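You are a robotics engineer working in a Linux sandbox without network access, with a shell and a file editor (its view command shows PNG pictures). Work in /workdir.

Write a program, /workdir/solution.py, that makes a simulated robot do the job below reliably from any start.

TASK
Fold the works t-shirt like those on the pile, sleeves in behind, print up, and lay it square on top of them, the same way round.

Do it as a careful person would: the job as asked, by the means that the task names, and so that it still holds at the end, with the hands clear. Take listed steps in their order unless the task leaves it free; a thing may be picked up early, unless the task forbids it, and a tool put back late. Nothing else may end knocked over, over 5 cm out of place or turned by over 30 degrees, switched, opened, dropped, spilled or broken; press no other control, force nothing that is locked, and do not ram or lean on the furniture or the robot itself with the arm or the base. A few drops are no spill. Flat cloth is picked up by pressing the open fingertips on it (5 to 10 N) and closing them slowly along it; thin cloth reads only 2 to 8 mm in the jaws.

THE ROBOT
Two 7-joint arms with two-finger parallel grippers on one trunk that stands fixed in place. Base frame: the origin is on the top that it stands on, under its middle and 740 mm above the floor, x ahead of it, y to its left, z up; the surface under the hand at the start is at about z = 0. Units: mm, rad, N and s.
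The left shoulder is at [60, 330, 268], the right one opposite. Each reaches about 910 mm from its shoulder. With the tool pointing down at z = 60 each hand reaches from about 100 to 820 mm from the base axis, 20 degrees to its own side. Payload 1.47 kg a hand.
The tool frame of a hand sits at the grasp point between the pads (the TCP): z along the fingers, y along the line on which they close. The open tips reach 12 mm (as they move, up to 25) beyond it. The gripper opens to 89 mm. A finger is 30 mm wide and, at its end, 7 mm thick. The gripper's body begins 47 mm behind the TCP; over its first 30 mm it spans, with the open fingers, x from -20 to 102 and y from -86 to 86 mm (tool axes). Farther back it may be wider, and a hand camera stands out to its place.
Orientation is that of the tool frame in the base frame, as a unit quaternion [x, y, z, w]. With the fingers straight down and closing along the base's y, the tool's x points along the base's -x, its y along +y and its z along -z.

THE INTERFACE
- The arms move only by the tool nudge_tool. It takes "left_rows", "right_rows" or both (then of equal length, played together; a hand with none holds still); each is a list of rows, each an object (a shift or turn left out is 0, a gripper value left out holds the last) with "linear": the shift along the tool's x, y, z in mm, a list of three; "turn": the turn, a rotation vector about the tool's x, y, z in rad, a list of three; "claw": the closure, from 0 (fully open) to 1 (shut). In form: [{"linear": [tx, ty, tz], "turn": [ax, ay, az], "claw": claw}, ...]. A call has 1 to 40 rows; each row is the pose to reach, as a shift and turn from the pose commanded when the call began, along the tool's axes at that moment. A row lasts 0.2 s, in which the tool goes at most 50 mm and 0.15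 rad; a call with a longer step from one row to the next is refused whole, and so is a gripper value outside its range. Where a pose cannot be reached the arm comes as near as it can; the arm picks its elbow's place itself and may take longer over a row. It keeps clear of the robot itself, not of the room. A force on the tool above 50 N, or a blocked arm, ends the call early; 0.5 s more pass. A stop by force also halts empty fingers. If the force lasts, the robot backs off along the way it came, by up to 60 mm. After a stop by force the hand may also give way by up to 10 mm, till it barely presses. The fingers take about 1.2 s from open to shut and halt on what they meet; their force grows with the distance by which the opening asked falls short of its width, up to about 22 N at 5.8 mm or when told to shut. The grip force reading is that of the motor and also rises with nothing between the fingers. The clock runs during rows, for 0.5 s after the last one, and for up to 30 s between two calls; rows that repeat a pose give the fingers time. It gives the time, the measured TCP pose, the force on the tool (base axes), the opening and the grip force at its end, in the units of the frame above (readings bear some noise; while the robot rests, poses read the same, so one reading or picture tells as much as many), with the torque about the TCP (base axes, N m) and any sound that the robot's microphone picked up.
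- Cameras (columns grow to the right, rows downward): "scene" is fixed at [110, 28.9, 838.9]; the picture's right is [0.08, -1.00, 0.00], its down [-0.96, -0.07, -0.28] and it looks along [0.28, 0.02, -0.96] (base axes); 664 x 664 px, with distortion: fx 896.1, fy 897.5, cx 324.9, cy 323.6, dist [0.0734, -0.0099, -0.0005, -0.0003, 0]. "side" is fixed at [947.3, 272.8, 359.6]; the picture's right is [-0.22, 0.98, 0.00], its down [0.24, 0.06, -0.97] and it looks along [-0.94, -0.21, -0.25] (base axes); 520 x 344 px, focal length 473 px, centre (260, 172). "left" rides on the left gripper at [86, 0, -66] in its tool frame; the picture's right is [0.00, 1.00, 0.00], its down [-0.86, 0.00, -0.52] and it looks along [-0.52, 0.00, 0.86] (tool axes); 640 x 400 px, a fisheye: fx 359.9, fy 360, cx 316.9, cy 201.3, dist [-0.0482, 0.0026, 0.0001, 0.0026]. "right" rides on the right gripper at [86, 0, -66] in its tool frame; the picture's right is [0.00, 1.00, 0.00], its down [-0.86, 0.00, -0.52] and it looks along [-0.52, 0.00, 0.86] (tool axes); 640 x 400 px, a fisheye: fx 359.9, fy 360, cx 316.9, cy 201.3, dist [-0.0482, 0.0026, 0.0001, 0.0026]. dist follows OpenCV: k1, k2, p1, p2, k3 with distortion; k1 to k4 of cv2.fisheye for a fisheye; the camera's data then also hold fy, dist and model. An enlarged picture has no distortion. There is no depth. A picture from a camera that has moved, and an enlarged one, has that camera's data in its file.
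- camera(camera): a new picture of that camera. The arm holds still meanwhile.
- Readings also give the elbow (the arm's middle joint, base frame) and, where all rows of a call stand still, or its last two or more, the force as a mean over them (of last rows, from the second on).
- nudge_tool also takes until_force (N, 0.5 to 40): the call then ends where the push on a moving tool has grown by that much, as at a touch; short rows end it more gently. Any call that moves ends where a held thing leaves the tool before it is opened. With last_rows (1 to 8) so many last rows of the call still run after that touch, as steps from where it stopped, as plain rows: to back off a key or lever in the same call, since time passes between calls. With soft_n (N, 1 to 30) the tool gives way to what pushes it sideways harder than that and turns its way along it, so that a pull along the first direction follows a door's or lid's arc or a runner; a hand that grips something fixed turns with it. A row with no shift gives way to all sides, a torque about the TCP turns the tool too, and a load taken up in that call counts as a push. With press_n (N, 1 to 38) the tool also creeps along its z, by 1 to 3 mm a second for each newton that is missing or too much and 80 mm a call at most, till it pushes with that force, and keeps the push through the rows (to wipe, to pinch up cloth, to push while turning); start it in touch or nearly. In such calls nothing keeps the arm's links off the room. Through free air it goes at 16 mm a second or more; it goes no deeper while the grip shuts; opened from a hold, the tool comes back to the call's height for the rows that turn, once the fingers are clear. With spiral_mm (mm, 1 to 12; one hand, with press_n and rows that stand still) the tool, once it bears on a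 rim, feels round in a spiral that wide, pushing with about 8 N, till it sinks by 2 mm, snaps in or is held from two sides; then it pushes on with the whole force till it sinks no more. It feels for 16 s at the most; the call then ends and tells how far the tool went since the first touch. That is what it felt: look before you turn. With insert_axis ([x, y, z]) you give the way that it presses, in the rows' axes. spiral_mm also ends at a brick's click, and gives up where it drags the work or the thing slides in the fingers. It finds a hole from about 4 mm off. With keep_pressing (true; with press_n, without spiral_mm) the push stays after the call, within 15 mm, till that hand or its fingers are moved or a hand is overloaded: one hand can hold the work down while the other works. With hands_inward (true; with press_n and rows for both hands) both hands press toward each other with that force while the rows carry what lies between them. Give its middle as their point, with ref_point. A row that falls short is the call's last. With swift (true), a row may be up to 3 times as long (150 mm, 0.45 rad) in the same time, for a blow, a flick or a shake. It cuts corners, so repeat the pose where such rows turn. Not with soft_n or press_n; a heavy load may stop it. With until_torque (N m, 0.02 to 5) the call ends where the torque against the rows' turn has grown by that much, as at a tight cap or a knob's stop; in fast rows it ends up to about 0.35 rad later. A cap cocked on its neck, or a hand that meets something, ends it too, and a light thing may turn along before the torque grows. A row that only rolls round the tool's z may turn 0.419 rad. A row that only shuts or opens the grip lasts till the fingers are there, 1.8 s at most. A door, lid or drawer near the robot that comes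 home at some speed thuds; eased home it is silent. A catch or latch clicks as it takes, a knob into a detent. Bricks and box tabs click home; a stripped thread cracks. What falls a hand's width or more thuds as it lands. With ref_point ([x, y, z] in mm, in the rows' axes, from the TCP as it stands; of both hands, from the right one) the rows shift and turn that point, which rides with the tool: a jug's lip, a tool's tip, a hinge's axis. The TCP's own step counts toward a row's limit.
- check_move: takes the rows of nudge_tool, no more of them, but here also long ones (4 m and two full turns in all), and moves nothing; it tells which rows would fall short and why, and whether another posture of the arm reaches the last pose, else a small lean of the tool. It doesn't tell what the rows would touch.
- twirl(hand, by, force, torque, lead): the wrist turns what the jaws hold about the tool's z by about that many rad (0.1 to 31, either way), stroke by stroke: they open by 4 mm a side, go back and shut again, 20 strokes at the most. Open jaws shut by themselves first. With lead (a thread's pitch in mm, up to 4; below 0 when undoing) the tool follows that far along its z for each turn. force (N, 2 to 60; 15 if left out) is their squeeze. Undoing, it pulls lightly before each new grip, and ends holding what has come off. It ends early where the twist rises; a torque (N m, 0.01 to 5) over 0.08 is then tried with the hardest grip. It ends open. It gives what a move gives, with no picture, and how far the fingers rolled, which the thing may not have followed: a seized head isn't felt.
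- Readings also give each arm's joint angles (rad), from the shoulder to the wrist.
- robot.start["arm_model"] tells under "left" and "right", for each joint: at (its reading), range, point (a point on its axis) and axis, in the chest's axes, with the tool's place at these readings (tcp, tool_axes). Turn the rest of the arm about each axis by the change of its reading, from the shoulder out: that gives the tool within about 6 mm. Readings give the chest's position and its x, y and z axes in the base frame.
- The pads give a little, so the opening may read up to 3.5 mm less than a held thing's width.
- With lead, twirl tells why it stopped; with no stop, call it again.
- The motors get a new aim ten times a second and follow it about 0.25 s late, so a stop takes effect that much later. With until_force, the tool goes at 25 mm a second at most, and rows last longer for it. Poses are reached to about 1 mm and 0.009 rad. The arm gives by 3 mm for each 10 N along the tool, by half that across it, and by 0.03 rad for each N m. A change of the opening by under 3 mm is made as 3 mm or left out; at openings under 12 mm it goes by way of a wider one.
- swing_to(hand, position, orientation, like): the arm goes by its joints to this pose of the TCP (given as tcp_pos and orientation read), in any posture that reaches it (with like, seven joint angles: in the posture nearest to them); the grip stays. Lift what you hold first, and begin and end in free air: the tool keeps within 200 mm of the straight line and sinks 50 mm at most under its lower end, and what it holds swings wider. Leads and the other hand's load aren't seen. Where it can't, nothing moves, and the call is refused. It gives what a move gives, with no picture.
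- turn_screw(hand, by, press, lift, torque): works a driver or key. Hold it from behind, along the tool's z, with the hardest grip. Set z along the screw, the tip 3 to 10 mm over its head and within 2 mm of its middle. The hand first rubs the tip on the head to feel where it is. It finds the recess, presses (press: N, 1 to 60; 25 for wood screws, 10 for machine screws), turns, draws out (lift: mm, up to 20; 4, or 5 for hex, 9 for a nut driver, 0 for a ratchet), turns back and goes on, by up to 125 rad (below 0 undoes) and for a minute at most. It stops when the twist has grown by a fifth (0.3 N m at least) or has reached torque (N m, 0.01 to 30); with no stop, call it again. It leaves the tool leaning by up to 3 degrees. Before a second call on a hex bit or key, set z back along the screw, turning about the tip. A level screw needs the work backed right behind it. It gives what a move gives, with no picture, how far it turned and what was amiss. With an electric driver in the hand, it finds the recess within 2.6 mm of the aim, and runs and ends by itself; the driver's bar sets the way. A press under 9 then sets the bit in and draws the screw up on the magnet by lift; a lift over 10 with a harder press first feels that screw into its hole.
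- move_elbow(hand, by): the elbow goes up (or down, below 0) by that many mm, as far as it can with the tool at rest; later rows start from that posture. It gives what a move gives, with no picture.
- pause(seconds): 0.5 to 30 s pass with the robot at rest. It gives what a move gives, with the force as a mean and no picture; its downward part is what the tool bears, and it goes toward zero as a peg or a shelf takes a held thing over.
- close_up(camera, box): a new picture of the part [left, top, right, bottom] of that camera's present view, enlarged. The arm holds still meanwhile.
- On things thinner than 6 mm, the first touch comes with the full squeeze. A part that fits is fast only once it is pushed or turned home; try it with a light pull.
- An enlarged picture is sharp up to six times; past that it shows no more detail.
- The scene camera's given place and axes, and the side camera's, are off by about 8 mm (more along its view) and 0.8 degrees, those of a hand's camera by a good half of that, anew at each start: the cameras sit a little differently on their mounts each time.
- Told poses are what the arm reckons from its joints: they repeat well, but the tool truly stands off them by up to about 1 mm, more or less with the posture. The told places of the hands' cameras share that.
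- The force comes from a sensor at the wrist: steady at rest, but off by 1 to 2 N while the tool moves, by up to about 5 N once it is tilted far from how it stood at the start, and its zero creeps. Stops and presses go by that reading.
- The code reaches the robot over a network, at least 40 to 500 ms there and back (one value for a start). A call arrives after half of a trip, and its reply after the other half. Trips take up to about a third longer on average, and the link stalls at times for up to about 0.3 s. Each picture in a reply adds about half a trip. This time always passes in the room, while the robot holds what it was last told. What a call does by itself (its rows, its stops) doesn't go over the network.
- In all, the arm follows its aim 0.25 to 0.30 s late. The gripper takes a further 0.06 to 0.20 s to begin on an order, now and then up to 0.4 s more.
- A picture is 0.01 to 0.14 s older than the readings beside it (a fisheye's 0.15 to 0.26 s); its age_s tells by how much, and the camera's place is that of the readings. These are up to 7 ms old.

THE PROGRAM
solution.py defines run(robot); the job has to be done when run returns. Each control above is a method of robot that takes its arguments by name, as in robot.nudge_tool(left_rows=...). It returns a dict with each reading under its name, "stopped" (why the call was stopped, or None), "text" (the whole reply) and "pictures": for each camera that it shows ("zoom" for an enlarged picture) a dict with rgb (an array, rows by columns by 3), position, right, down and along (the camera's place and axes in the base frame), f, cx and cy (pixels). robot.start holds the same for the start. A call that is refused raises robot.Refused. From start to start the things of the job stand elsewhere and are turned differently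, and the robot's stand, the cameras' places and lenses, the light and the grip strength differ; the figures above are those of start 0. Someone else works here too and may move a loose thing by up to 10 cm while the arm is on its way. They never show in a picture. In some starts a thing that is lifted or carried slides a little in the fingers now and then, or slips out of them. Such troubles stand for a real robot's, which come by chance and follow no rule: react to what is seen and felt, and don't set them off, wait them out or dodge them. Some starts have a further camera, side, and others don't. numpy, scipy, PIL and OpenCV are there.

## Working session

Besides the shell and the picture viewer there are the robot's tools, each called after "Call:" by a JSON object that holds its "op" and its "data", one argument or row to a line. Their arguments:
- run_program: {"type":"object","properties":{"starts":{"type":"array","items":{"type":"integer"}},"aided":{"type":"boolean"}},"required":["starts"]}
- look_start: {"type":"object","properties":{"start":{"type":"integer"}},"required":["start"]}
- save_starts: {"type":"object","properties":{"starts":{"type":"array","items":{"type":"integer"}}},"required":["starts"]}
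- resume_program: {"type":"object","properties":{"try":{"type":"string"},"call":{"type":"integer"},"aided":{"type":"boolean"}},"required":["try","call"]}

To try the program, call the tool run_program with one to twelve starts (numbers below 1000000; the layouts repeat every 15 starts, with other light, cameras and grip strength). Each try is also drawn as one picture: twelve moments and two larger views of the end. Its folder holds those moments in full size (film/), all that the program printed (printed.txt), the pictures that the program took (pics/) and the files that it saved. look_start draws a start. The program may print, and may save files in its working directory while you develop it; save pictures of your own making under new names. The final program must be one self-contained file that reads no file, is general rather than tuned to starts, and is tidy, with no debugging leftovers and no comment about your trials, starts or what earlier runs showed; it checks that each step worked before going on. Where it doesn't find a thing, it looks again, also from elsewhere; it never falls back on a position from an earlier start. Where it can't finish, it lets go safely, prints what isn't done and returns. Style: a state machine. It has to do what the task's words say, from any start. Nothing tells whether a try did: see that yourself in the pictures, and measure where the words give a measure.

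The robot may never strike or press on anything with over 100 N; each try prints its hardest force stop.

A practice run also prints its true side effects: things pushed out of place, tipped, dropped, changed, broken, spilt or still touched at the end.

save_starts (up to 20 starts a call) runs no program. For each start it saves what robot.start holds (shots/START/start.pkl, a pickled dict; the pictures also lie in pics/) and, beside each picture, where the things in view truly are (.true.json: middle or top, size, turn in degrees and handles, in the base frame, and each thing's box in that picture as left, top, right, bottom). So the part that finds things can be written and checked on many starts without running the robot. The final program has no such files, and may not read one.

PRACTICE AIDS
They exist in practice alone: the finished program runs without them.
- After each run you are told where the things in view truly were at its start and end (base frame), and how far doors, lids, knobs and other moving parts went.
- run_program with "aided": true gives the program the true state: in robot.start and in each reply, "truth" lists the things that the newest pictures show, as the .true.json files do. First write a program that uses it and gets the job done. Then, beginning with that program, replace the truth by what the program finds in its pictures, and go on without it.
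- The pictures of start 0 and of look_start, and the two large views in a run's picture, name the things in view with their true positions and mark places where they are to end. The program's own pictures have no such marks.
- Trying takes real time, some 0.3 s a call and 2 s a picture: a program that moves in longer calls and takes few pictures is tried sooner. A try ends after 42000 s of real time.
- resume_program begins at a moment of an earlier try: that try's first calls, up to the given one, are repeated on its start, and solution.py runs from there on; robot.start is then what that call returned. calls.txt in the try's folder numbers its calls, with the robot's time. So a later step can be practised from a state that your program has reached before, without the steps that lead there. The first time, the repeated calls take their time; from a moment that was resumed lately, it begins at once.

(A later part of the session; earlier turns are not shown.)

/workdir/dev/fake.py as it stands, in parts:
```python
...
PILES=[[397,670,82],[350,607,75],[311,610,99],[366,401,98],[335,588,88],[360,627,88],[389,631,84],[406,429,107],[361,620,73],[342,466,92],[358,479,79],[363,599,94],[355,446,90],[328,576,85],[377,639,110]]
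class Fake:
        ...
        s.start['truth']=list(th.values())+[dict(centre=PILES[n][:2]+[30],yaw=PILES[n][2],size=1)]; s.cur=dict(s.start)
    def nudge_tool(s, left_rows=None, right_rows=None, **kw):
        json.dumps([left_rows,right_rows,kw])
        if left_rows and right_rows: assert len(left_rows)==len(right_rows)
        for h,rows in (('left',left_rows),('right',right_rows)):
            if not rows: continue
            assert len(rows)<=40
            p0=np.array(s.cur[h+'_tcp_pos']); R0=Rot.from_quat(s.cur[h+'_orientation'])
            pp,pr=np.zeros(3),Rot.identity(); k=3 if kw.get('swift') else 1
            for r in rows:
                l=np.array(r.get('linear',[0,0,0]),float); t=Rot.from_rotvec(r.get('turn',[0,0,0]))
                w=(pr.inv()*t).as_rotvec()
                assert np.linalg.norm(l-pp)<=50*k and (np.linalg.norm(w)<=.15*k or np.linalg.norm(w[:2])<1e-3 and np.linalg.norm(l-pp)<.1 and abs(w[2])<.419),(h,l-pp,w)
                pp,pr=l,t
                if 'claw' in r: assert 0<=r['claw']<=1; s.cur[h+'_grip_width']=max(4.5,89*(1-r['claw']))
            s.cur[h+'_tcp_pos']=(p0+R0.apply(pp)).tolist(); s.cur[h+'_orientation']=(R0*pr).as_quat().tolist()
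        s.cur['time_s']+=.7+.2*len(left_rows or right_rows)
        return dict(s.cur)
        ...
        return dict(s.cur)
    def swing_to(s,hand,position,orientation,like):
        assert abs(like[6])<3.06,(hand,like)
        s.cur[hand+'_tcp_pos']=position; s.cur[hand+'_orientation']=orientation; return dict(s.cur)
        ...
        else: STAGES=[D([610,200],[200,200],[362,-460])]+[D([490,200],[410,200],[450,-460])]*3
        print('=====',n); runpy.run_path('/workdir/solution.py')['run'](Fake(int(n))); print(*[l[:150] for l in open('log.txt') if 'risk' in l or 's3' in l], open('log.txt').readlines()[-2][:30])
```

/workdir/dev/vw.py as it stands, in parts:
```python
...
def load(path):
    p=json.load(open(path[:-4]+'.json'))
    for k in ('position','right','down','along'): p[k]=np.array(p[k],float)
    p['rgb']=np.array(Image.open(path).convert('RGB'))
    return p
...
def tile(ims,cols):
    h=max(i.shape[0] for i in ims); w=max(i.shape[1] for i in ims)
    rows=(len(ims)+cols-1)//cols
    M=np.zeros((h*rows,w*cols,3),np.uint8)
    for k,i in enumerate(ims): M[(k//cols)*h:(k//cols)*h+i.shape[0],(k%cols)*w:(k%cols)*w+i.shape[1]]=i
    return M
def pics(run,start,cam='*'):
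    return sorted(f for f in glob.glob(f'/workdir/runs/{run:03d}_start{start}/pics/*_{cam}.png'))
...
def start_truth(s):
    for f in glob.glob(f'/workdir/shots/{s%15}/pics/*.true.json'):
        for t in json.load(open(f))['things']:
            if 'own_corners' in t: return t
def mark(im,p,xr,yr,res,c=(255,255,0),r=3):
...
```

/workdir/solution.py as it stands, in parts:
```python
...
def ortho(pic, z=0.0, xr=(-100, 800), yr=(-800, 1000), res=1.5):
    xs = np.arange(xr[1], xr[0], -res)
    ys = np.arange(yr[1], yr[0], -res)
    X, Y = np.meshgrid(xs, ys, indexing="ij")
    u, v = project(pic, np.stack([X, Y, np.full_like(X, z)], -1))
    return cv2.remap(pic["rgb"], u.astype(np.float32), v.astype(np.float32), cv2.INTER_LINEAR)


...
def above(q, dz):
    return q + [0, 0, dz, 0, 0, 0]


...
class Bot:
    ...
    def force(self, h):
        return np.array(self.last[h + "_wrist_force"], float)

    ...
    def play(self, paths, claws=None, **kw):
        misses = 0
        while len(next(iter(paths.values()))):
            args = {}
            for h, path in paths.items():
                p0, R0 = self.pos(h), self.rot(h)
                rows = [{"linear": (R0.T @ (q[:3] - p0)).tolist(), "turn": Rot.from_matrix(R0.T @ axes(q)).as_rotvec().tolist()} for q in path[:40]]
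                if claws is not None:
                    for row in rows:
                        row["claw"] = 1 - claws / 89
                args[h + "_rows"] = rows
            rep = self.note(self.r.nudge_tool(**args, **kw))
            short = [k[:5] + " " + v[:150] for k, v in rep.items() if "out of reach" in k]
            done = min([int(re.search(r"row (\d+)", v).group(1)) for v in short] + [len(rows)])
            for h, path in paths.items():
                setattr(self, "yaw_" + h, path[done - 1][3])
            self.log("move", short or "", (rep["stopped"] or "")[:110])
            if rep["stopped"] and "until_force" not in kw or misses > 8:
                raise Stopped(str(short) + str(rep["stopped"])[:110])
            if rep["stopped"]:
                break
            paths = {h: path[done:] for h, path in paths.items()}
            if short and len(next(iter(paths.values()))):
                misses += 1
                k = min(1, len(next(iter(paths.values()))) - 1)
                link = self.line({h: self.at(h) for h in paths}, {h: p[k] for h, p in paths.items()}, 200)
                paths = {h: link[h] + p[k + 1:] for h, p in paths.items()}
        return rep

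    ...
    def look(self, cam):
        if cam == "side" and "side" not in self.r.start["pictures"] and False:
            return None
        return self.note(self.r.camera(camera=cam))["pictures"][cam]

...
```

View /workdir/pics/v.png

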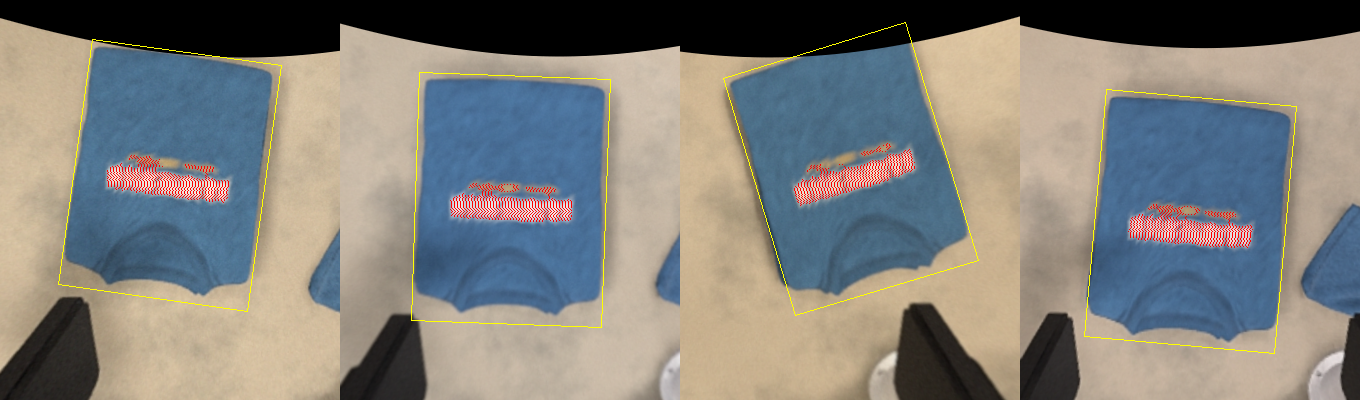

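```bash
cd /workdir/dev
cat > main.py <<'E'
"""Fold the t-shirt like those on the pile and lay it square on top of them.

The shirt is pinched at the shoulder and the hem on the line of one side fold and held up, so that this side and its
sleeve drop behind. Laid down with a reversal, it folds over the other side too and lies as a strip, print up. The strip
is then pinched at both edges on the line of the cross fold, lifted, turned and laid on the pile, collar first. Where
the right arm cannot reach that far, the left hand draws the folded shirt the rest of the way.

Lengths are in mm, angles in degrees. A hand's pose is [x, y, z, yaw, lean towards x, lean towards y].
"""
import re
from itertools import combinations

import cv2
import numpy as np
from scipy.optimize import least_squares
from scipy.spatial.transform import Rotation

HANDS = ("left", "right")
SHOULDER = {"left": np.array([60.0, 330, 268]), "right": np.array([60.0, -330, 268])}
YAW_MIDDLE = {"left": 152.0, "right": -175.0}   # yaw, from the arm's bearing, with the last joint in mid range
FINGERS_DOWN = np.diag([-1.0, 1.0, -1.0])
WIDE_OPEN = 89.0
TIP = 24.0              # from the TCP to the tips of the shut fingers
LOW_REACH = 862.0       # level distance from its shoulder to which a hand brings its tips
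PILE_TOP = 39.0

RES, FAR, LEFT = 1.5, 690.0, 1050.0             # the top view: mm a cell, and its first cell
GRID = np.stack(np.meshgrid(np.arange(FAR, 40, -RES), np.arange(LEFT, -800, -RES), indexing="ij"), -1)
#DEV<
import time
LOG = open("log.txt", "w")
T0 = time.time()
TUNE = {}
def say(*a):
    print(*a, file=LOG, flush=True)
def rd(v):
    return np.round(np.asarray(v, float)).astype(int).tolist()
#DEV>


class Setback(Exception):
    """A step did not work out."""


# ---------------------------------------------------------------- geometry

def norm(v):
    return np.linalg.norm(v, axis=-1)


def unit(v):
    return np.asarray(v, float) / norm(v)


def bearing(v):
    return np.degrees(np.arctan2(v[1], v[0]))


def way(degrees):
    return np.array([np.cos(np.radians(degrees)), np.sin(np.radians(degrees))])


def nearest_turn(degrees, to, period=360):
    return to + (degrees - to + period / 2) % period - period / 2


def pose(xy, z, yaw, lean=(0, 0)):
    return np.array([xy[0], xy[1], z, yaw, lean[0], lean[1]], float)


def shifted(q, xy=(0, 0), z=0):
    return q + [xy[0], xy[1], z, 0, 0, 0]


def axes(q):
    tilt = Rotation.from_rotvec(np.radians([q[5], -q[4], 0]))
    return (tilt * Rotation.from_euler("z", q[3], degrees=True)).as_matrix() @ FINGERS_DOWN


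def wrist(hand, q):
    """The middle of the wrist, from the shoulder."""
    z = axes(q)[:, 2]
    w = q[:3] - 247 * z - SHOULDER[hand]
    return w - 76 * unit(w - (w @ z) * z)


def elbow_x(hand, q):
    w = wrist(hand, q)
    d, level = norm(w), norm(w[:2])
    rise = np.arctan2(w[2], level) + np.arccos(np.clip((298 ** 2 + d * d - 351 ** 2) / (2 * 298 * d), -1, 1))
    return SHOULDER[hand][0] + 298 * np.cos(rise) * w[0] / level


def eased(hand, q):
    """The pose, leaned so that the arm reaches it and the elbow stays off the back of the bench."""
    q = q.copy()
    out = unit(q[:2] - SHOULDER[hand][:2])
    while elbow_x(hand, q) < -60 and q[4:] @ out > -40:
        q[4:] -= 2 * out
    while norm(wrist(hand, q)) > 632 and q[4:] @ out < 70:
        q[4:] += 2 * out
    return q


def holding(hand, xy, z, yaw, lean=(0, 0)):
    """A pose with the fingertips at the given point."""
    q = pose(xy, z, yaw, lean)
    for _ in range(3):
        q[:3] = np.r_[xy, z] - TIP * axes(q)[:, 2]
        q = eased(hand, q)
    return q


def pinching(hand, xy, z, yaw):
    """A pose with both fingertips on the surface at height z, leaned only about the line on which they close."""
    out = xy - SHOULDER[hand][:2]
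    side = way(yaw) * np.sign(way(yaw) @ out)
    for lean in [-20] if norm(out) < 200 else range(0, 50, 5):
        q = pose(xy, z + 28, yaw, lean * side)
        if norm(wrist(hand, q)) < 630:
            break
    R = axes(q)
    q[2] = z - TIP * R[2, 2] + 15 * abs(R[2, 0])
    q[:2] -= 12 * R[:2, 2]
    return q


# ---------------------------------------------------------------- seeing

def camera_frame(picture):
    return np.array([picture["right"], picture["down"], picture["along"]], float).T


def corrected(picture, error):
    """The picture with its camera put right by a mount error: a shift in mm and a turn in tenths of a degree."""
    R = camera_frame(picture)
    right, down, along = (R @ Rotation.from_rotvec(np.radians(error[3:] / 10)).as_matrix()).T
    return dict(picture, position=picture["position"] + R @ error[:3], right=right, down=down, along=along)


def project(picture, points):
    """Columns and rows of points in a hand camera's fisheye picture."""
    x, y, z = np.moveaxis((points - picture["position"]) @ camera_frame(picture), -1, 0)
    r = np.hypot(x, y) + 1e-9
    t = np.arctan2(r, z)
    scale = t * np.polyval([*picture["dist"][::-1], 1], t * t) / r
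    column = np.where(t < 1.25, picture["cx"] + picture["f"] * x * scale, -1e4)
    return column.astype(np.float32), (picture["cy"] + picture["fy"] * y * scale).astype(np.float32)


def square(n):
    return np.ones((n, n), np.uint8)


class View:
    """A picture laid out on the level plane at height z, as if seen from above."""

    def __init__(self, picture, z):
        columns, rows = project(picture, np.dstack([GRID, np.full(GRID.shape[:2], z)]))
        rgb = cv2.remap(picture["rgb"], columns, rows, cv2.INTER_LINEAR).astype(np.float32)
        self.red, green, blue = np.moveaxis(cv2.GaussianBlur(rgb, (0, 0), 0.8), -1, 0)
        self.light = (self.red + green + blue) / 3
        self.blueness = (blue - self.red) / (blue + self.red + 20)
        self.cloth = cv2.morphologyEx((self.blueness > 0.1).astype(np.uint8), cv2.MORPH_OPEN, square(3))


def outlines(*views, least=30000):
    """The outlines of the cloth that any of the views shows."""
    cloth = np.max([view.cloth for view in views], axis=0)
    found = cv2.findContours(cloth, cv2.RETR_EXTERNAL, cv2.CHAIN_APPROX_NONE)[0]
    return [GRID[c[:, 0, 1], c[:, 0, 0]] for c in found if cv2.contourArea(c) * RES ** 2 > least]


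def area(outline):
    return cv2.contourArea(outline.astype(np.float32))


def middle(outline):
    m = cv2.moments(outline.astype(np.float32))
    return np.array([m["m10"], m["m01"]]) / m["m00"]


def outline_near(xy, *views):
    found = outlines(*views)
    if not found:
        raise Setback("no cloth in sight")
    return min(found, key=lambda outline: norm(middle(outline) - xy))


def furthest(points, degrees):
    return points[np.argmax(points @ way(degrees))]


def edge_point(outline, corner, distance, degrees):
    """Of the outline's points at this distance from a corner, the one furthest in the given direction."""
    return furthest(outline[abs(norm(outline - corner) - distance) < RES], degrees)


class Box:
    """A rectangle on the table. Its size is [along, across] its bearing."""

    def __init__(self, centre, turn, size):
        self.centre, self.turn, self.size = np.asarray(centre, float), turn, np.asarray(size, float)
        self.axes = np.array([way(turn), way(turn + 90)])

    @classmethod
    def around(cls, points, about):
        turn = nearest_turn(cv2.minAreaRect(points.astype(np.float32))[2], about, 90)
        frame = cls((0, 0), turn, (0, 0))
        low, high = frame.local(points).min(0), frame.local(points).max(0)
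        return cls(frame.point(*(low + high) / 2), turn, high - low)

    def local(self, points):
        return (points - self.centre) @ self.axes.T

    def point(self, along, across):
        return self.centre + np.array([along, across]) @ self.axes

    def __repr__(self): return f"Box({rd(self.centre)} {self.turn:.1f} {rd(self.size)})"  #DEV


def filled(outline):
    mask = np.zeros(GRID.shape[:2], np.uint8)
    return cv2.fillPoly(mask, [np.int32(([FAR, LEFT] - outline)[:, ::-1] / RES + 0.5)], 1)


def lettering(view, outline, about):
    """The box of the print inside an outline, or None."""
    inside = cv2.erode(filled(outline), square(7)) > 0
    white = inside & (view.red > 1.9 * np.median(view.red[inside])) & (abs(view.blueness) < 0.12)
    n, labels, stats, _ = cv2.connectedComponentsWithStats(cv2.morphologyEx(white.astype(np.uint8), cv2.MORPH_CLOSE, square(7)))
    if n < 2 or stats[1:, cv2.CC_STAT_AREA].max() * RES ** 2 < 2500:
        return None
    return Box.around(GRID[labels == 1 + np.argmax(stats[1:, cv2.CC_STAT_AREA])], about)


def shared_points(a, b):
    """Spots on the cloth that two views both show, at their places in each."""
    def texture(view):
        log = np.log(view.light + 20)
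        return np.clip(128 + 500 * (log - cv2.GaussianBlur(log, (0, 0), 8)), 0, 255).astype(np.uint8)

    clear = cv2.erode(((a.light > 45) & (b.light > 45)).astype(np.uint8), square(21)) & cv2.dilate(a.cloth, square(9))
    first, second = texture(a), texture(b)
    p = cv2.goodFeaturesToTrack(first, 150, 0.03, 10, mask=clear, blockSize=7)
    if p is None:
        return np.zeros((2, 0, 2))
    q, found, _ = cv2.calcOpticalFlowPyrLK(first, second, p, None, winSize=(21, 21), maxLevel=3)
    back = cv2.calcOpticalFlowPyrLK(second, first, q, None, winSize=(21, 21), maxLevel=3)[0]
    good = (found[:, 0] > 0) & (norm(back - p)[:, 0] < 0.5)
    return [FAR, LEFT] - RES * np.array([p[good, 0, ::-1], q[good, 0, ::-1]])


def mount_errors(shots, z=10):
    """The errors of the hand cameras' mounts with which the rays to shared spots meet best."""
    views = [View(picture, z) for _, picture in shots]
    pairs = [(i, j, *shared_points(views[i], views[j])) for i, j in combinations(range(len(shots)), 2)]

    def rays(k, xy, errors):
        hand, told = shots[k]
        true = corrected(told, errors.reshape(2, 6)[HANDS.index(hand)])
        d = (np.c_[xy, np.full(len(xy), z)] - told["position"]) @ camera_frame(told) @ camera_frame(true).T
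        slope = d[:, :2] / d[:, 2:]
        return true["position"][:2] + slope * (z - true["position"][2]), slope

    def misfit(errors):
        parts = [np.tile(errors / 40, 100)]     # small errors are likelier; spread out, this escapes the robust loss
        for i, j, in_i, in_j in pairs:
            (p, s), (q, t) = rays(i, in_i, errors), rays(j, in_j, errors)
            gap, spread = p - q, s - t
            rise = -(gap * spread).sum(1) / ((spread ** 2).sum(1) + 0.001)
            parts.append((gap + rise[:, None] * spread).ravel() / 3)
        return np.concatenate(parts)

    return dict(zip(HANDS, least_squares(misfit, np.zeros(12), loss="cauchy").x.reshape(2, 6)))


# ---------------------------------------------------------------- moving

def between(start, end, speed):
    """For each hand, the poses of the rows of a straight move."""
    rows = 1
    for hand in end:
        d = end[hand] - start[hand]
        turns = [Rotation.from_matrix(axes(start[hand] + s * d)) for s in np.linspace(0, 1, 9)]
        turn = 8 * max((a.inv() * b).magnitude() for a, b in zip(turns, turns[1:]))
        rows = max(rows, int(np.ceil(norm(d[:3]) / (0.2 * speed))), int(np.ceil(turn / 0.145)))
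    return {hand: list(np.linspace(start[hand], end[hand], rows + 1)[1:]) for hand in end}


class Arms:
    """Moves the hands by poses in the base frame and keeps the newest readings."""

    def __init__(self, robot):
        self.robot = robot
        self.readings = dict(robot.start)
        self.yaw = {hand: YAW_MIDDLE[hand] + bearing(self.position(hand) - SHOULDER[hand]) for hand in HANDS}
        self.calls = 0  #DEV

    def call(self, control, **arguments):
        self.calls += 1  #DEV
        try:
            reply = getattr(self.robot, control)(**arguments)
        except self.robot.Refused as refusal:
            raise Setback(f"a move was refused ({refusal})") from None
        self.readings.update(reply)
        if control != "camera": self.log(control[:5], reply)  #DEV
        return reply

    def position(self, hand):
        return np.array(self.readings[hand + "_tcp_pos"], float)

    def rotation(self, hand):
        return Rotation.from_quat(self.readings[hand + "_orientation"]).as_matrix()

    def force(self, hand):
        return np.array(self.readings[hand + "_wrist_force"], float)

    def width(self, hand):
        return self.readings[hand + "_grip_width"]

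    def at(self, hand):
        p, R = self.position(hand), self.rotation(hand)
        level = norm(R[:2, 2])
        lean = R[:2, 2] / max(level, 1e-9) * np.degrees(np.arctan2(level, -R[2, 2]))
        upright = axes(pose(p, 0, 0, lean)).T @ R
        return pose(p, p[2], nearest_turn(-bearing(upright[:, 0]), self.yaw[hand]), lean)

    def row(self, hand, q, opening):
        R = self.rotation(hand)
        row = {"linear": (R.T @ (q[:3] - self.position(hand))).tolist(),
               "turn": Rotation.from_matrix(R.T @ axes(q)).as_rotvec().tolist()}
        return row if opening is None else dict(row, claw=1 - opening / WIDE_OPEN)

    def play(self, paths, opening=None, **options):
        """Runs through a pose a row. After a row that falls short it carries on from where the hands are."""
        shortfalls = 0
        while any(paths.values()):
            rows = {hand + "_rows": [self.row(hand, q, opening) for q in path[:40]] for hand, path in paths.items()}
            reply = self.call("nudge_tool", **rows, **options)
            short = [int(re.search(r"row (\d+)", why).group(1)) for key, why in reply.items() if "out of reach" in key]
            done = min(short + [len(path[:40]) for path in paths.values()])
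            self.yaw.update({hand: path[done - 1][3] for hand, path in paths.items()})
            shortfalls += bool(short)
            if reply["stopped"] or shortfalls > 8:
                raise Setback(f"a move ended early ({reply['stopped'] or 'out of reach'})")
            paths = {hand: path[done:] for hand, path in paths.items()}
            if short and any(paths.values()):
                link = between({hand: self.at(hand) for hand in paths},
                               {hand: path[:2][-1] for hand, path in paths.items()}, 200)
                paths = {hand: link[hand] + path[2:] for hand, path in paths.items()}

    def go(self, *goals, speed=230, opening=None, **options):
        """Moves straight from goal to goal. Each gives a pose for the same hands."""
        start = {hand: self.at(hand) for hand in goals[0]}
        paths = {hand: [] for hand in start}
        for goal in goals:
            end = {hand: eased(hand, q) if q[2] > 100 else q for hand, q in goal.items()}
            for hand, part in between(start, end, speed).items():
                paths[hand] += part
            start = end
        self.play(paths, opening, **options)

    def swing(self, hand, q):
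        """Goes to a pose by the joints, into the posture with the elbow up."""
        q = eased(hand, q)
        towards, sign = bearing(wrist(hand, q)), -1 if hand == "left" else 1
        like = [sign * np.radians(towards), 0, 0, 1.7, 0, 1.4, -sign * np.radians(q[3] - towards - YAW_MIDDLE[hand])]
        self.call("swing_to", hand=hand, position=q[:3].tolist(), like=[float(v) for v in like],
                  orientation=Rotation.from_matrix(axes(q)).as_quat().tolist())
        self.yaw[hand] = q[3]

    def picture(self, hand):
        picture = self.call("camera", camera=hand)["pictures"][hand]
        return dict(picture, position=np.array(picture["position"], float))

    def hover(self, grips, opening):
        for hand, q in grips.items():
            y = max(q[1], 100) if hand == "left" else min(q[1], -150)
            self.swing(hand, pose((max(q[0], 340), y), 230, q[3]))
        self.go({hand: shifted(q, z=100) for hand, q in grips.items()},
                {hand: shifted(q, z=45) for hand, q in grips.items()}, opening=opening)

    def pinch(self, grips, opening, press=7):
        self.go({hand: shifted(q, z=7) for hand, q in grips.items()}, speed=100, opening=opening)
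        rows = [{"claw": 1 - opening / WIDE_OPEN}] * 3 + [{"claw": 1.0}]
        self.call("nudge_tool", **{hand + "_rows": rows for hand in grips}, press_n=press)

    def release(self, hands, opening=34):
        paths = {}
        for hand in hands:
            q = self.at(hand)
            back = 70 * unit([0, 0, 0.3] - axes(q)[:, 2])
            paths[hand] = [shifted(q, share * back[:2], share * back[2]) for share in (0, 0.12, 0.45, 1)]
        self.play(paths, opening)

    def tension(self):
        return (self.force("right") - self.force("left")) @ unit(self.position("left") - self.position("right")) / 2

    def tighten(self, tension, most):
        """Moves the hands apart until the cloth between them pulls so hard. Returns by how much."""
        gone = 0.0
        while self.tension() < tension - 0.4 and gone < most:
            step = np.clip((tension - self.tension()) / 0.4, 3, 12)
            out = step / 2 * unit((self.position("left") - self.position("right"))[:2])
            self.go({"left": shifted(self.at("left"), out), "right": shifted(self.at("right"), -out)})
            gone += step
            say("   tension", round(gone), round(self.tension(), 1), round(norm(self.position("left") - self.position("right"))))  #DEV
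        return gone
#DEV<

    def log(self, tag, reply):
        L = self.readings
        short = [k[:5] + " " + v[:110] for k, v in reply.items() if "out of reach" in k]
        say(f"#{self.calls} {tag} {L['time_s']:.0f}/{time.time()-T0:.0f}", *[f"|{rd(self.at(h))} F{self.force(h).round(1).tolist()} w{self.width(h)}".replace(", ", ",") for h in HANDS], short or "", (reply.get("stopped") or "")[:120], reply.get("sound") or "")

    def snap(self, *cams):
        for c in cams:
            if c in self.robot.start["pictures"]:
                self.call("camera", camera=c)
        self.truth()

    def truth(self):
        for t in self.readings.get("truth", []):
            if "own_corners" in t:
                say("   truth", *[str(rd(t[k])).replace(", ", ",") for k in ("own_corners", "neck", "top_z", "corners")])
#DEV>


# ---------------------------------------------------------------- the job

def from_behind(y, x=380):
    """A viewing pose with the camera on the robot's side of the fingers."""
    return pose((x, y), 450, 0, (-22, 0))


def from_ahead(hand, xy, turn=0, lean=14):
    """A viewing pose with the camera on the far side of the fingers."""
    return pose(xy, 430, turn + (180 if hand == "left" else -180), lean * way(turn))


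class Job:
    """Each state is a method that does one step, checks it and returns the next state."""

    def __init__(self, robot):
        self.arms = Arms(robot)
        self.errors = {hand: np.zeros(6) for hand in HANDS}

    def view(self, hand, z):
        return View(corrected(self.arms.picture(hand), self.errors[hand]), z)

    def survey(self):
        arms, shots = self.arms, []

        def shoot(hand, q):
            arms.swing(hand, q)
            shots.append((hand, arms.picture(hand)))
            return shots[-1][1]

        first = [shoot("left", from_behind(480)), shoot("right", from_behind(-50))]
        found = sorted(outlines(*[View(picture, 15) for picture in first]), key=area)
        if len(found) < 2:
            raise Setback("the shirt and the pile are not both in sight")
        shirt, pile = found[-1], Box.around(found[-2], 0)
        shoot("right", from_ahead("right", (380, -220)))
        y = furthest(shirt, 50)[1]
        of_shirt = [shoot("left", from_behind(y)), shoot("left", from_ahead("left", (380, y)))]
        of_pile = shoot("left", from_ahead("left", pile.centre, pile.turn, 22))
        self.errors = mount_errors(shots)
        self.pile = Box.around(outline_near(pile.centre, View(corrected(of_pile, self.errors["left"]), 34)), 0)
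        self.shirt = outline_near(middle(shirt), *[View(corrected(p, self.errors["left"]), 6) for p in of_shirt])
        say("pile", self.pile, "errors", {h: rd(e) for h, e in self.errors.items()})  #DEV
        return self.take_shirt

    def take_shirt(self):
        arms = self.arms
        corner, cuff = furthest(self.shirt, 50), furthest(self.shirt, 120)
        hem = bearing(edge_point(self.shirt, corner, 90, -20) - corner) + 90
        top = bearing(edge_point(self.shirt, cuff, 240, 180) - edge_point(self.shirt, cuff, 170, 180)) + 90
        at_hem = corner + 104 * way(hem - 90) - 16 * way(hem)
        at_shoulder = edge_point(self.shirt, cuff, TUNE["cuff"], 180) + 11 * way(top)
        say("grips", rd(corner), rd(cuff), rd([hem, top]), rd(at_hem), rd(at_shoulder))  #DEV
        grips = {"left": pinching("left", at_shoulder, 0, top + 172), "right": pinching("right", at_hem, 0, hem)}
        arms.hover(grips, 36)
        arms.snap("left", "right")  #DEV
        arms.pinch(grips, 36)
        if min(arms.width(hand) for hand in HANDS) < 1:
            raise Setback("a pinch came up empty")
        return self.fold_sides

    def fold_sides(self):
        arms = self.arms
        pile_edge = min(self.pile.point(s * self.pile.size[0] / 2, -self.pile.size[1] / 2)[1] for s in (-1, 1))
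        self.collar_y = min(pile_edge - 35, 290)
        y = {"left": self.collar_y - 40, "right": self.collar_y - 630}
        tilt = {"left": TUNE.get("tilt", 0), "right": 0}

        def spread(x, z, lean, tilted=0):
            return {hand: pose((x, y[hand]), z + tilted * tilt[hand], 90 if hand == "left" else -90, (lean, 0)) for hand in HANDS}

        start = {hand: arms.at(hand) for hand in HANDS}
        hang = spread(*TUNE["hang"], 1)
        halfway = {hand: pose((start[hand] + hang[hand])[:2] / 2, 370, (start[hand][3] + hang[hand][3]) / 2, (10, 0)) for hand in HANDS}
        arms.go({"left": shifted(start["left"], z=80), "right": shifted(start["right"], z=60)}, halfway, hang)
        arms.tighten(TUNE["T"], 55)
        y = {hand: arms.position(hand)[1] for hand in HANDS}
        arms.snap("side", "scene")  #DEV
        x, z, lean = TUNE["hang"]
        if TUNE.get("shake") == "z":
            rows = [spread(x, z + dz, lean) for dz in (-110, -110, 0, 0, -110, -110, 0, 0, -110, -110, 0, 0)]
        if TUNE.get("shake") == "x":
            rows = [spread(x + dx, z, lean) for dx in (-110, -110, 0, 0, -110, -110, 0, 0, -110, -110, 0, 0)]
        if TUNE.get("shake") == "y":
            now = spread(x, z, lean)
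            rows = [{"left": shifted(now["left"], (0, -d)), "right": shifted(now["right"], (0, d))} for d in (70, 140, 140, 70, 0, 0, 70, 140, 140, 70, 0, 0)]
        if TUNE.get("shake"):
            arms.play({hand: [row[hand] for row in rows] for hand in HANDS}, swift=True)
            arms.tighten(TUNE["T"], 12)
            y = {hand: arms.position(hand)[1] for hand in HANDS}
            arms.snap("side", "scene")  #DEV
        B = 285
        if TUNE.get("low"):
            arms.go(spread(670, 330, 25), spread(600, 150, 0), spread(300, 110, -20), speed=200)
            arms.snap("side", "scene")  #DEV
            arms.go(spread(B - 50, 200, -20), spread(B - 60, 295, -22), speed=200)
        elif x < 640:
            arms.go(spread(540, 420, 25, 1), spread(400, 310, 0, 1), spread(B - 60, 295, -22), speed=200)
        else:
            arms.go(spread(670, 320, 25, 1), spread(430, 300, 0, 1), spread(B - 60, 295, -22), speed=200)
        arms.snap("side", "scene")  #DEV
        arms.go(spread(B, 290, -22), spread(B + 95, 212, -25), spread(B + 195, 117, -30), spread(B + 275, 42, -30), speed=160)
        arms.snap("left", "right")  #DEV
        arms.release(HANDS)
        self.strip_x = B + 140
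        return self.measure_strip

    def measure_strip(self):
        arms = self.arms
        arms.go({hand: pose((480, arms.position(hand)[1]), 260, arms.at(hand)[3]) for hand in HANDS}, opening=WIDE_OPEN)
        arms.swing("left", from_ahead("left", (self.strip_x, self.collar_y - 130)))
        arms.swing("right", from_ahead("right", (self.strip_x, self.collar_y - 520)))
        views = [self.view(hand, 10) for hand in HANDS]
        arms.snap("side")  #DEV
        outline = outline_near((self.strip_x, self.collar_y - 330), *views)
        strip = Box.around(outline, -90)
        points = strip.local(outline)
        points[:, 0] += strip.size[0] / 2
        stations = np.arange(70, 560, 20)
        edges = np.array([np.percentile(points[abs(points[:, 0] - v) < 10, 1], [15, 85]) for v in stations])
        slope, offset = np.polyfit(stations, edges.mean(1), 1)
        self.width = np.median(np.diff(edges[(stations > 300) & (stations < 440)]))
        v = self.pile.size[0] + TUNE["long"]
        self.cross = Box(strip.point(v - strip.size[0] / 2, offset + slope * v), strip.turn + np.degrees(slope), (0, self.width))
        letters = lettering(views[0], outline, -90)
        say("strip", strip, self.cross, "widths", rd(np.diff(edges)[::3, 0]), "print", letters, letters and rd(self.cross.local(letters.centre)))  #DEV
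        if not (600 < strip.size[0] < 720 and 220 < self.width < 340):
            raise Setback("the sides are not folded")
        return self.take_strip

    def take_strip(self):
        arms, cross = self.arms, self.cross
        self.half = self.width / 2 - TUNE["inset"]
        grips = {"left": pinching("left", cross.point(0, self.half), 3, cross.turn + 270),
                 "right": pinching("right", cross.point(0, -self.half), 3, cross.turn - 90)}
        arms.hover(grips, 55)
        arms.snap("left", "right")  #DEV
        arms.pinch(grips, 55)
        if min(arms.width(hand) for hand in HANDS) < 1:
            raise Setback("a pinch came up empty")
        return self.lay_on_pile

    def laying_place(self):
        """The place nearest to the pile where both hands can lay the shirt."""
        length, width = self.pile.size
        base = SHOULDER["left"][:2]
        shifts = np.array([(x, y) for x in range(-100, 61, 5) for y in range(-400, 1, 5)], float)
        for shift in shifts[np.argsort(norm(shifts))]:
            place = Box(self.pile.centre + shift, self.pile.turn, self.pile.size)
            in_reach = norm(place.point(length / 2 - 10, -self.half) - SHOULDER["right"][:2]) < LOW_REACH
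            off_base = min(norm(place.point(-length / 2, across) - base) for across in np.linspace(-width, width, 9) / 2)
            if in_reach and off_base > 100:
                return place
        raise Setback("the pile is out of reach")

    def lay_on_pile(self):
        arms, cross = self.arms, self.cross
        place = self.place = self.laying_place()
        length = self.pile.size[0] + 5
        say("place", place)  #DEV

        def pair(xy, turn, z, back):
            across, lean = self.half * way(turn + 90), -back * way(turn)
            return {"left": holding("left", xy + across, z, turn + 270, lean),
                    "right": holding("right", xy - across, z, turn - 90, lean)}

        arms.go(pair(cross.point(-10, 0), cross.turn, 60, 0), pair(cross.point(-60, 0), cross.turn, 200, 0), speed=180)
        self.half += arms.tighten(TUNE["T2"], 20) / 2
        arms.go(pair(cross.point(-170, 0), -60, 400, 0), pair(np.array([400, 200]), -20, 425, 10),
                pair(place.point(110 - length / 2, 0), place.turn, 425, 20),
                pair(place.point(-length / 2, 0), place.turn, PILE_TOP + length + 15, 25), speed=180)
        arms.snap("side", "scene", "left")  #DEV
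        path = [(0.10, 0.92), (0.33, 0.74), (0.56, 0.53), (0.83, 0.21), (0.965, 0.06)]
        arms.go(*[pair(place.point((s - 0.5) * length, 0), place.turn, PILE_TOP + z * length, 25) for s, z in path], speed=160)
        arms.snap("side")  #DEV
        arms.release(HANDS)
        arms.go({"left": shifted(arms.at("left"), z=60), "right": pose((480, 120), 250, -90, (0, 25))}, opening=WIDE_OPEN)
        arms.swing("right", pose((430, -100), 260, -90, (0, 0)))
        return self.draw_onto_pile

    def look_at_packet(self):
        self.arms.swing("left", from_ahead("left", self.pile.centre, self.pile.turn, 22))
        view = self.view("left", 55)
        outline = outline_near(self.pile.centre, view)
        letters = lettering(view, outline, 0)
        self.arms.snap("side")  #DEV
        say("packet", Box.around(outline, 0), "print", letters, letters and rd(self.pile.local(letters.centre)))  #DEV

    def draw_onto_pile(self):
        arms, pile, place = self.arms, self.pile, self.place
        self.look_at_packet()
        shift = pile.centre - place.centre
        if norm(shift) < 15:
            return None
        heading = place.axes @ unit(shift)
        along = heading[0] / heading[1] * self.width / 2
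        style = TUNE["drag"]
        inset, yaw, opening = {"edge": (14, 180, 55), "along": (20, 270, 50), "press": (35, 270, 80)}[style]
        grip = pinching("left", place.point(along, self.width / 2 - inset), PILE_TOP + 8, place.turn + yaw)
        arms.hover({"left": grip}, opening)
        arms.snap("left")  #DEV
        if style == "press":
            arms.go({"left": shifted(grip, z=7)}, speed=100)
            arms.call("nudge_tool", left_rows=[{}] * 4, press_n=5)
            arms.go({"left": shifted(arms.at("left"), shift)}, speed=70, press_n=5)
            arms.go({"left": shifted(arms.at("left"), z=70)})
        else:
            arms.pinch({"left": grip}, opening)
            q = arms.at("left")
            arms.go({"left": shifted(q, z=6)}, {"left": shifted(q, shift, 6)}, speed=80)
            arms.snap("side")  #DEV
            arms.release(["left"], opening)
        arms.go({"left": shifted(arms.at("left"), z=80)}, opening=WIDE_OPEN)
        self.look_at_packet()
        return None


def run(robot):
    job = Job(robot)
#DEV<
    t = [t for t in robot.start["truth"] if "own_corners" in t][0]
    TUNE.update(cuff=218, hang=(660, 470, 55), T=3, long=10, inset=22, T2=2, drag="edge")
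    TUNE.update(VARIANTS[LAYOUTS.index((int(t["centre"][0]), int(t["centre"][1])))])
    say(TUNE)
#DEV>
    state = job.survey
    try:
        while state:
            say("==", state.__name__)  #DEV
            state = state()
    except Setback as setback:
        print(f"Not done: {setback}")
        job.arms.snap("side", "scene")  #DEV
#DEV<
LAYOUTS = [(329,128),(327,36),(319,43),(308,-146),(333,86),(345,77),(343,70),(320,-158),(348,75),(325,-90),(342,-59),(326,44),(309,-99),(317,69),(332,46)]
IN = (600, 540, 50)
VARIANTS = {0: dict(drag="edge"), 1: dict(T=5.5, drag="along", cuff=212), 2: dict(shake="z", drag="press"), 3: dict(shake="x", T=4.5, cuff=212),
            5: dict(low=1, drag="along"), 6: dict(low=1, T=5, drag="edge", cuff=212), 7: dict(shake="y", T=4), 8: dict(hang=IN, T=4, drag="press", cuff=212),
            11: dict(hang=IN, shake="z", T=5, drag="along"), 12: dict(tilt=30, T=4, cuff=212), 13: dict(tilt=-30, T=4, drag="edge"), 14: dict(shake="z", low=1, T=5, drag="edge", cuff=212)}
#DEV>
E
cat > build.py <<'E'
import re,sys
s=open('/workdir/dev/main.py').read()
if len(sys.argv)>1:
    s=re.sub(r'#DEV<\n.*?#DEV>\n','',s,flags=re.S)
    s=''.join(l for l in s.splitlines(True) if '#DEV' not in l)
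    s=re.sub(r'\n{4,}','\n\n\n',s).rstrip()+'\n'
open('/workdir/solution.py','w').write(s)
E
python3 build.py
cat > fake2.py <<'E'
"""Kinematic stand-in with drawn pictures: python3 fake2.py START"""
import sys, runpy, numpy as np, cv2, glob, json
from fake import Fake, PILES
from scipy.spatial.transform import Rotation as Rot
import vw
G=runpy.run_path('/workdir/solution.py')
class Fake2(Fake):
    def __init__(s,n):
        super().__init__(n); s.n=n; s.opened=0; s.shut=False
        s.start['pictures']={k:v for k,v in s.start['pictures'].items() if k in('left','right')}
        s.real={h:[vw.load(f) for f in vw.pics(11,n,h)] for h in ('left','right')}
        v=vw.ortho(s.real['left'][3],6,(-100,800),(-900,1100),2.0).copy(); b=v.astype(float); m=((b[...,2]-b[...,0])/(b[...,2]+b[...,0]+20)>.1).astype(np.uint8)
        c=max(cv2.findContours(m,cv2.RETR_EXTERNAL,cv2.CHAIN_APPROX_NONE)[0],key=cv2.contourArea); s.shirt=c
    def nudge_tool(s,**k):
        r=super().nudge_tool(**k)
        if 'press_n' in k: s.opened+=1; s.y=s.cur['left_tcp_pos'][1]
        if s.opened==1 and s.cur['left_grip_width']<10: s.y=s.cur['left_tcp_pos'][1]
        d=np.array(s.cur['left_tcp_pos'])-s.cur['right_tcp_pos']; L=np.linalg.norm(d)
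        T=max(0,(L-(605 if s.opened==1 else 236))*.4); s.cur['left_wrist_force']=list(-T*d/L); s.cur['right_wrist_force']=list(T*d/L)
        for h in ('left','right'):
            if k.get(h+'_rows'):
                R=Rot.from_quat(s.cur[h+'_orientation']).as_matrix(); z=R[:,2]; w=np.array(s.cur[h+'_tcp_pos'])-247*z-G['SHOULDER'][h]; w=w-76*G['unit'](w-(w@z)*z)
                if np.linalg.norm(w)>640: print('far',h,np.round(s.cur[h+'_tcp_pos']),np.linalg.norm(w).round())
        return dict(s.cur)
    def camera(s,camera):
        im=np.zeros((450,1000,3),np.uint8); im[:]=(200,175,150)
        def rect(c,t,L,W,col):
            a=G['way'](t); l=G['way'](t+90); p=np.array([c+i*L/2*a+j*W/2*l for i,j in((1,1),(1,-1),(-1,-1),(-1,1))])
            cv2.fillPoly(im,[np.int32(([800,1100]-p)[:,::-1]/2)],col)
        P=PILES[s.n]; pc=np.array(P[:2],float); rect(pc,P[2]-90,355*.935,280*.935,(60,100,150)); rect(pc,P[2]-90,50,180,(230,230,230))
        if s.opened==0: cv2.fillPoly(im,[s.shirt],(60,100,150))
        if s.opened==1: rect(np.array([425,s.y+35-330]),90,660,280,(60,100,150)); rect(np.array([425,s.y+35-170]),90,50,180,(230,230,230))
        R=Rot.from_quat(s.cur[camera+'_orientation']).as_matrix(); p=np.array(s.cur[camera+'_tcp_pos'])
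        pic=dict(position=p+R@[86,0,-66],right=R@[0,1,0],down=R@[-.856,0,-.517],along=R@[-.517,0,.856],f=360,fy=360,cx=320,cy=200,dist=[0,0,0,0],model='fisheye')
        u,v=np.meshgrid((np.arange(640)-320)/360,(np.arange(400)-200)/360); t=np.hypot(u,v)+1e-9
        d=np.dstack([u*np.sin(t)/t,v*np.sin(t)/t,np.cos(t)])@G['camera_frame'](pic).T
        X=pic['position']+d*(-pic['position'][2]/np.minimum(d[...,2:],-1e-3))
        pic['rgb']=cv2.remap(im,((1100-X[...,1])/2).astype(np.float32),((800-X[...,0])/2).astype(np.float32),cv2.INTER_LINEAR)
        return dict(s.cur,pictures={camera:pic})
if __name__=='__main__':
    for n in sys.argv[1:]:
        print('=====',n); runpy.run_path('/workdir/solution.py')['run'](Fake2(int(n))); print(*[l[:200] for l in open('log.txt') if l.split()[0] in('place','grips')], open('log.txt').readlines()[-1][:50].strip())
E
python3 fake2.py 0 1 2 3 5 6 7 8 11 12 13 14 2>&1 | cut -c1-200
```

```text
===== 0
grips [570, 314] [198, 459] [9, 10] [571, 208] [168, 248]
 place Box([346, 560] -8.0 [312, 248])
 packet Box([404, 670] -7.9 [299, 237]) print Box([
===== 1
grips [550, 237] [182, 339] [13, 13] [559, 132] [167, 131]
 place Box([339, 586] -15.0 [314, 248])
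 packet Box([357, 606] -15.0 [300, 237]) print Box(
===== 2
grips [567, 242] [192, 388] [7, 6] [563, 136] [150, 178]
 place Box([281, 531] 9.0 [313, 247])
 packet Box([318, 612] 9.0 [300, 236]) print Box([3
===== 3
grips [526, 76] [147, 160] [15, 15] [539, -28] [137, -47]
 place Box([362, 401] 7.9 [293, 245])
 packet Box([364, 402] 8.0 [277, 234]) print Box([3
===== 5
grips [578, 296] [201, 406] [12, 14] [584, 190] [185, 193]
 place Box([310, 557] -1.8 [315, 248])
 packet Box([367, 628] -1.8 [300, 237]) print Box([
===== 6
grips [567, 272] [188, 374] [12, 15] [574, 166] [179, 166]
 place Box([348, 551] -6.2 [314, 247])
 packet Box([396, 631] -6.2 [301, 236]) print Box([
===== 7
grips [519, 70] [130, 124] [20, 18] [540, -33] [138, -90]
 place Box([411, 421] 17.0 [313, 246])
 packet Box([414, 432] 17.2 [300, 235]) print Box([
===== 8
grips [584, 288] [212, 411] [11, 12] [587, 183] [186, 205]
 place Box([345, 589] -16.9 [311, 246])
 packet Box([368, 619] -16.9 [297, 236]) print Box(
===== 11
grips [555, 244] [192, 354] [12, 9] [562, 139] [176, 140]
 place Box([332, 524] 3.8 [312, 248])
 packet Box([370, 600] 3.9 [298, 238]) print Box([3
===== 12
grips [520, 129] [140, 204] [18, 18] [537, 25] [136, -4]
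 place Box([361, 446] 0.0 [310, 244])
 packet Box([363, 447] 0.0 [297, 234]) print Box([3
===== 13
grips [568, 254] [216, 404] [6, 5] [563, 148] [177, 193]
 place Box([323, 561] -5.2 [313, 247])
 packet Box([335, 576] -5.2 [299, 236]) print Box([
===== 14
grips [550, 258] [178, 354] [15, 14] [561, 153] [165, 147]
 place Box([301, 480] 20.0 [313, 246])
 packet Box([384, 642] 20.0 [300, 235]) print Box([
```

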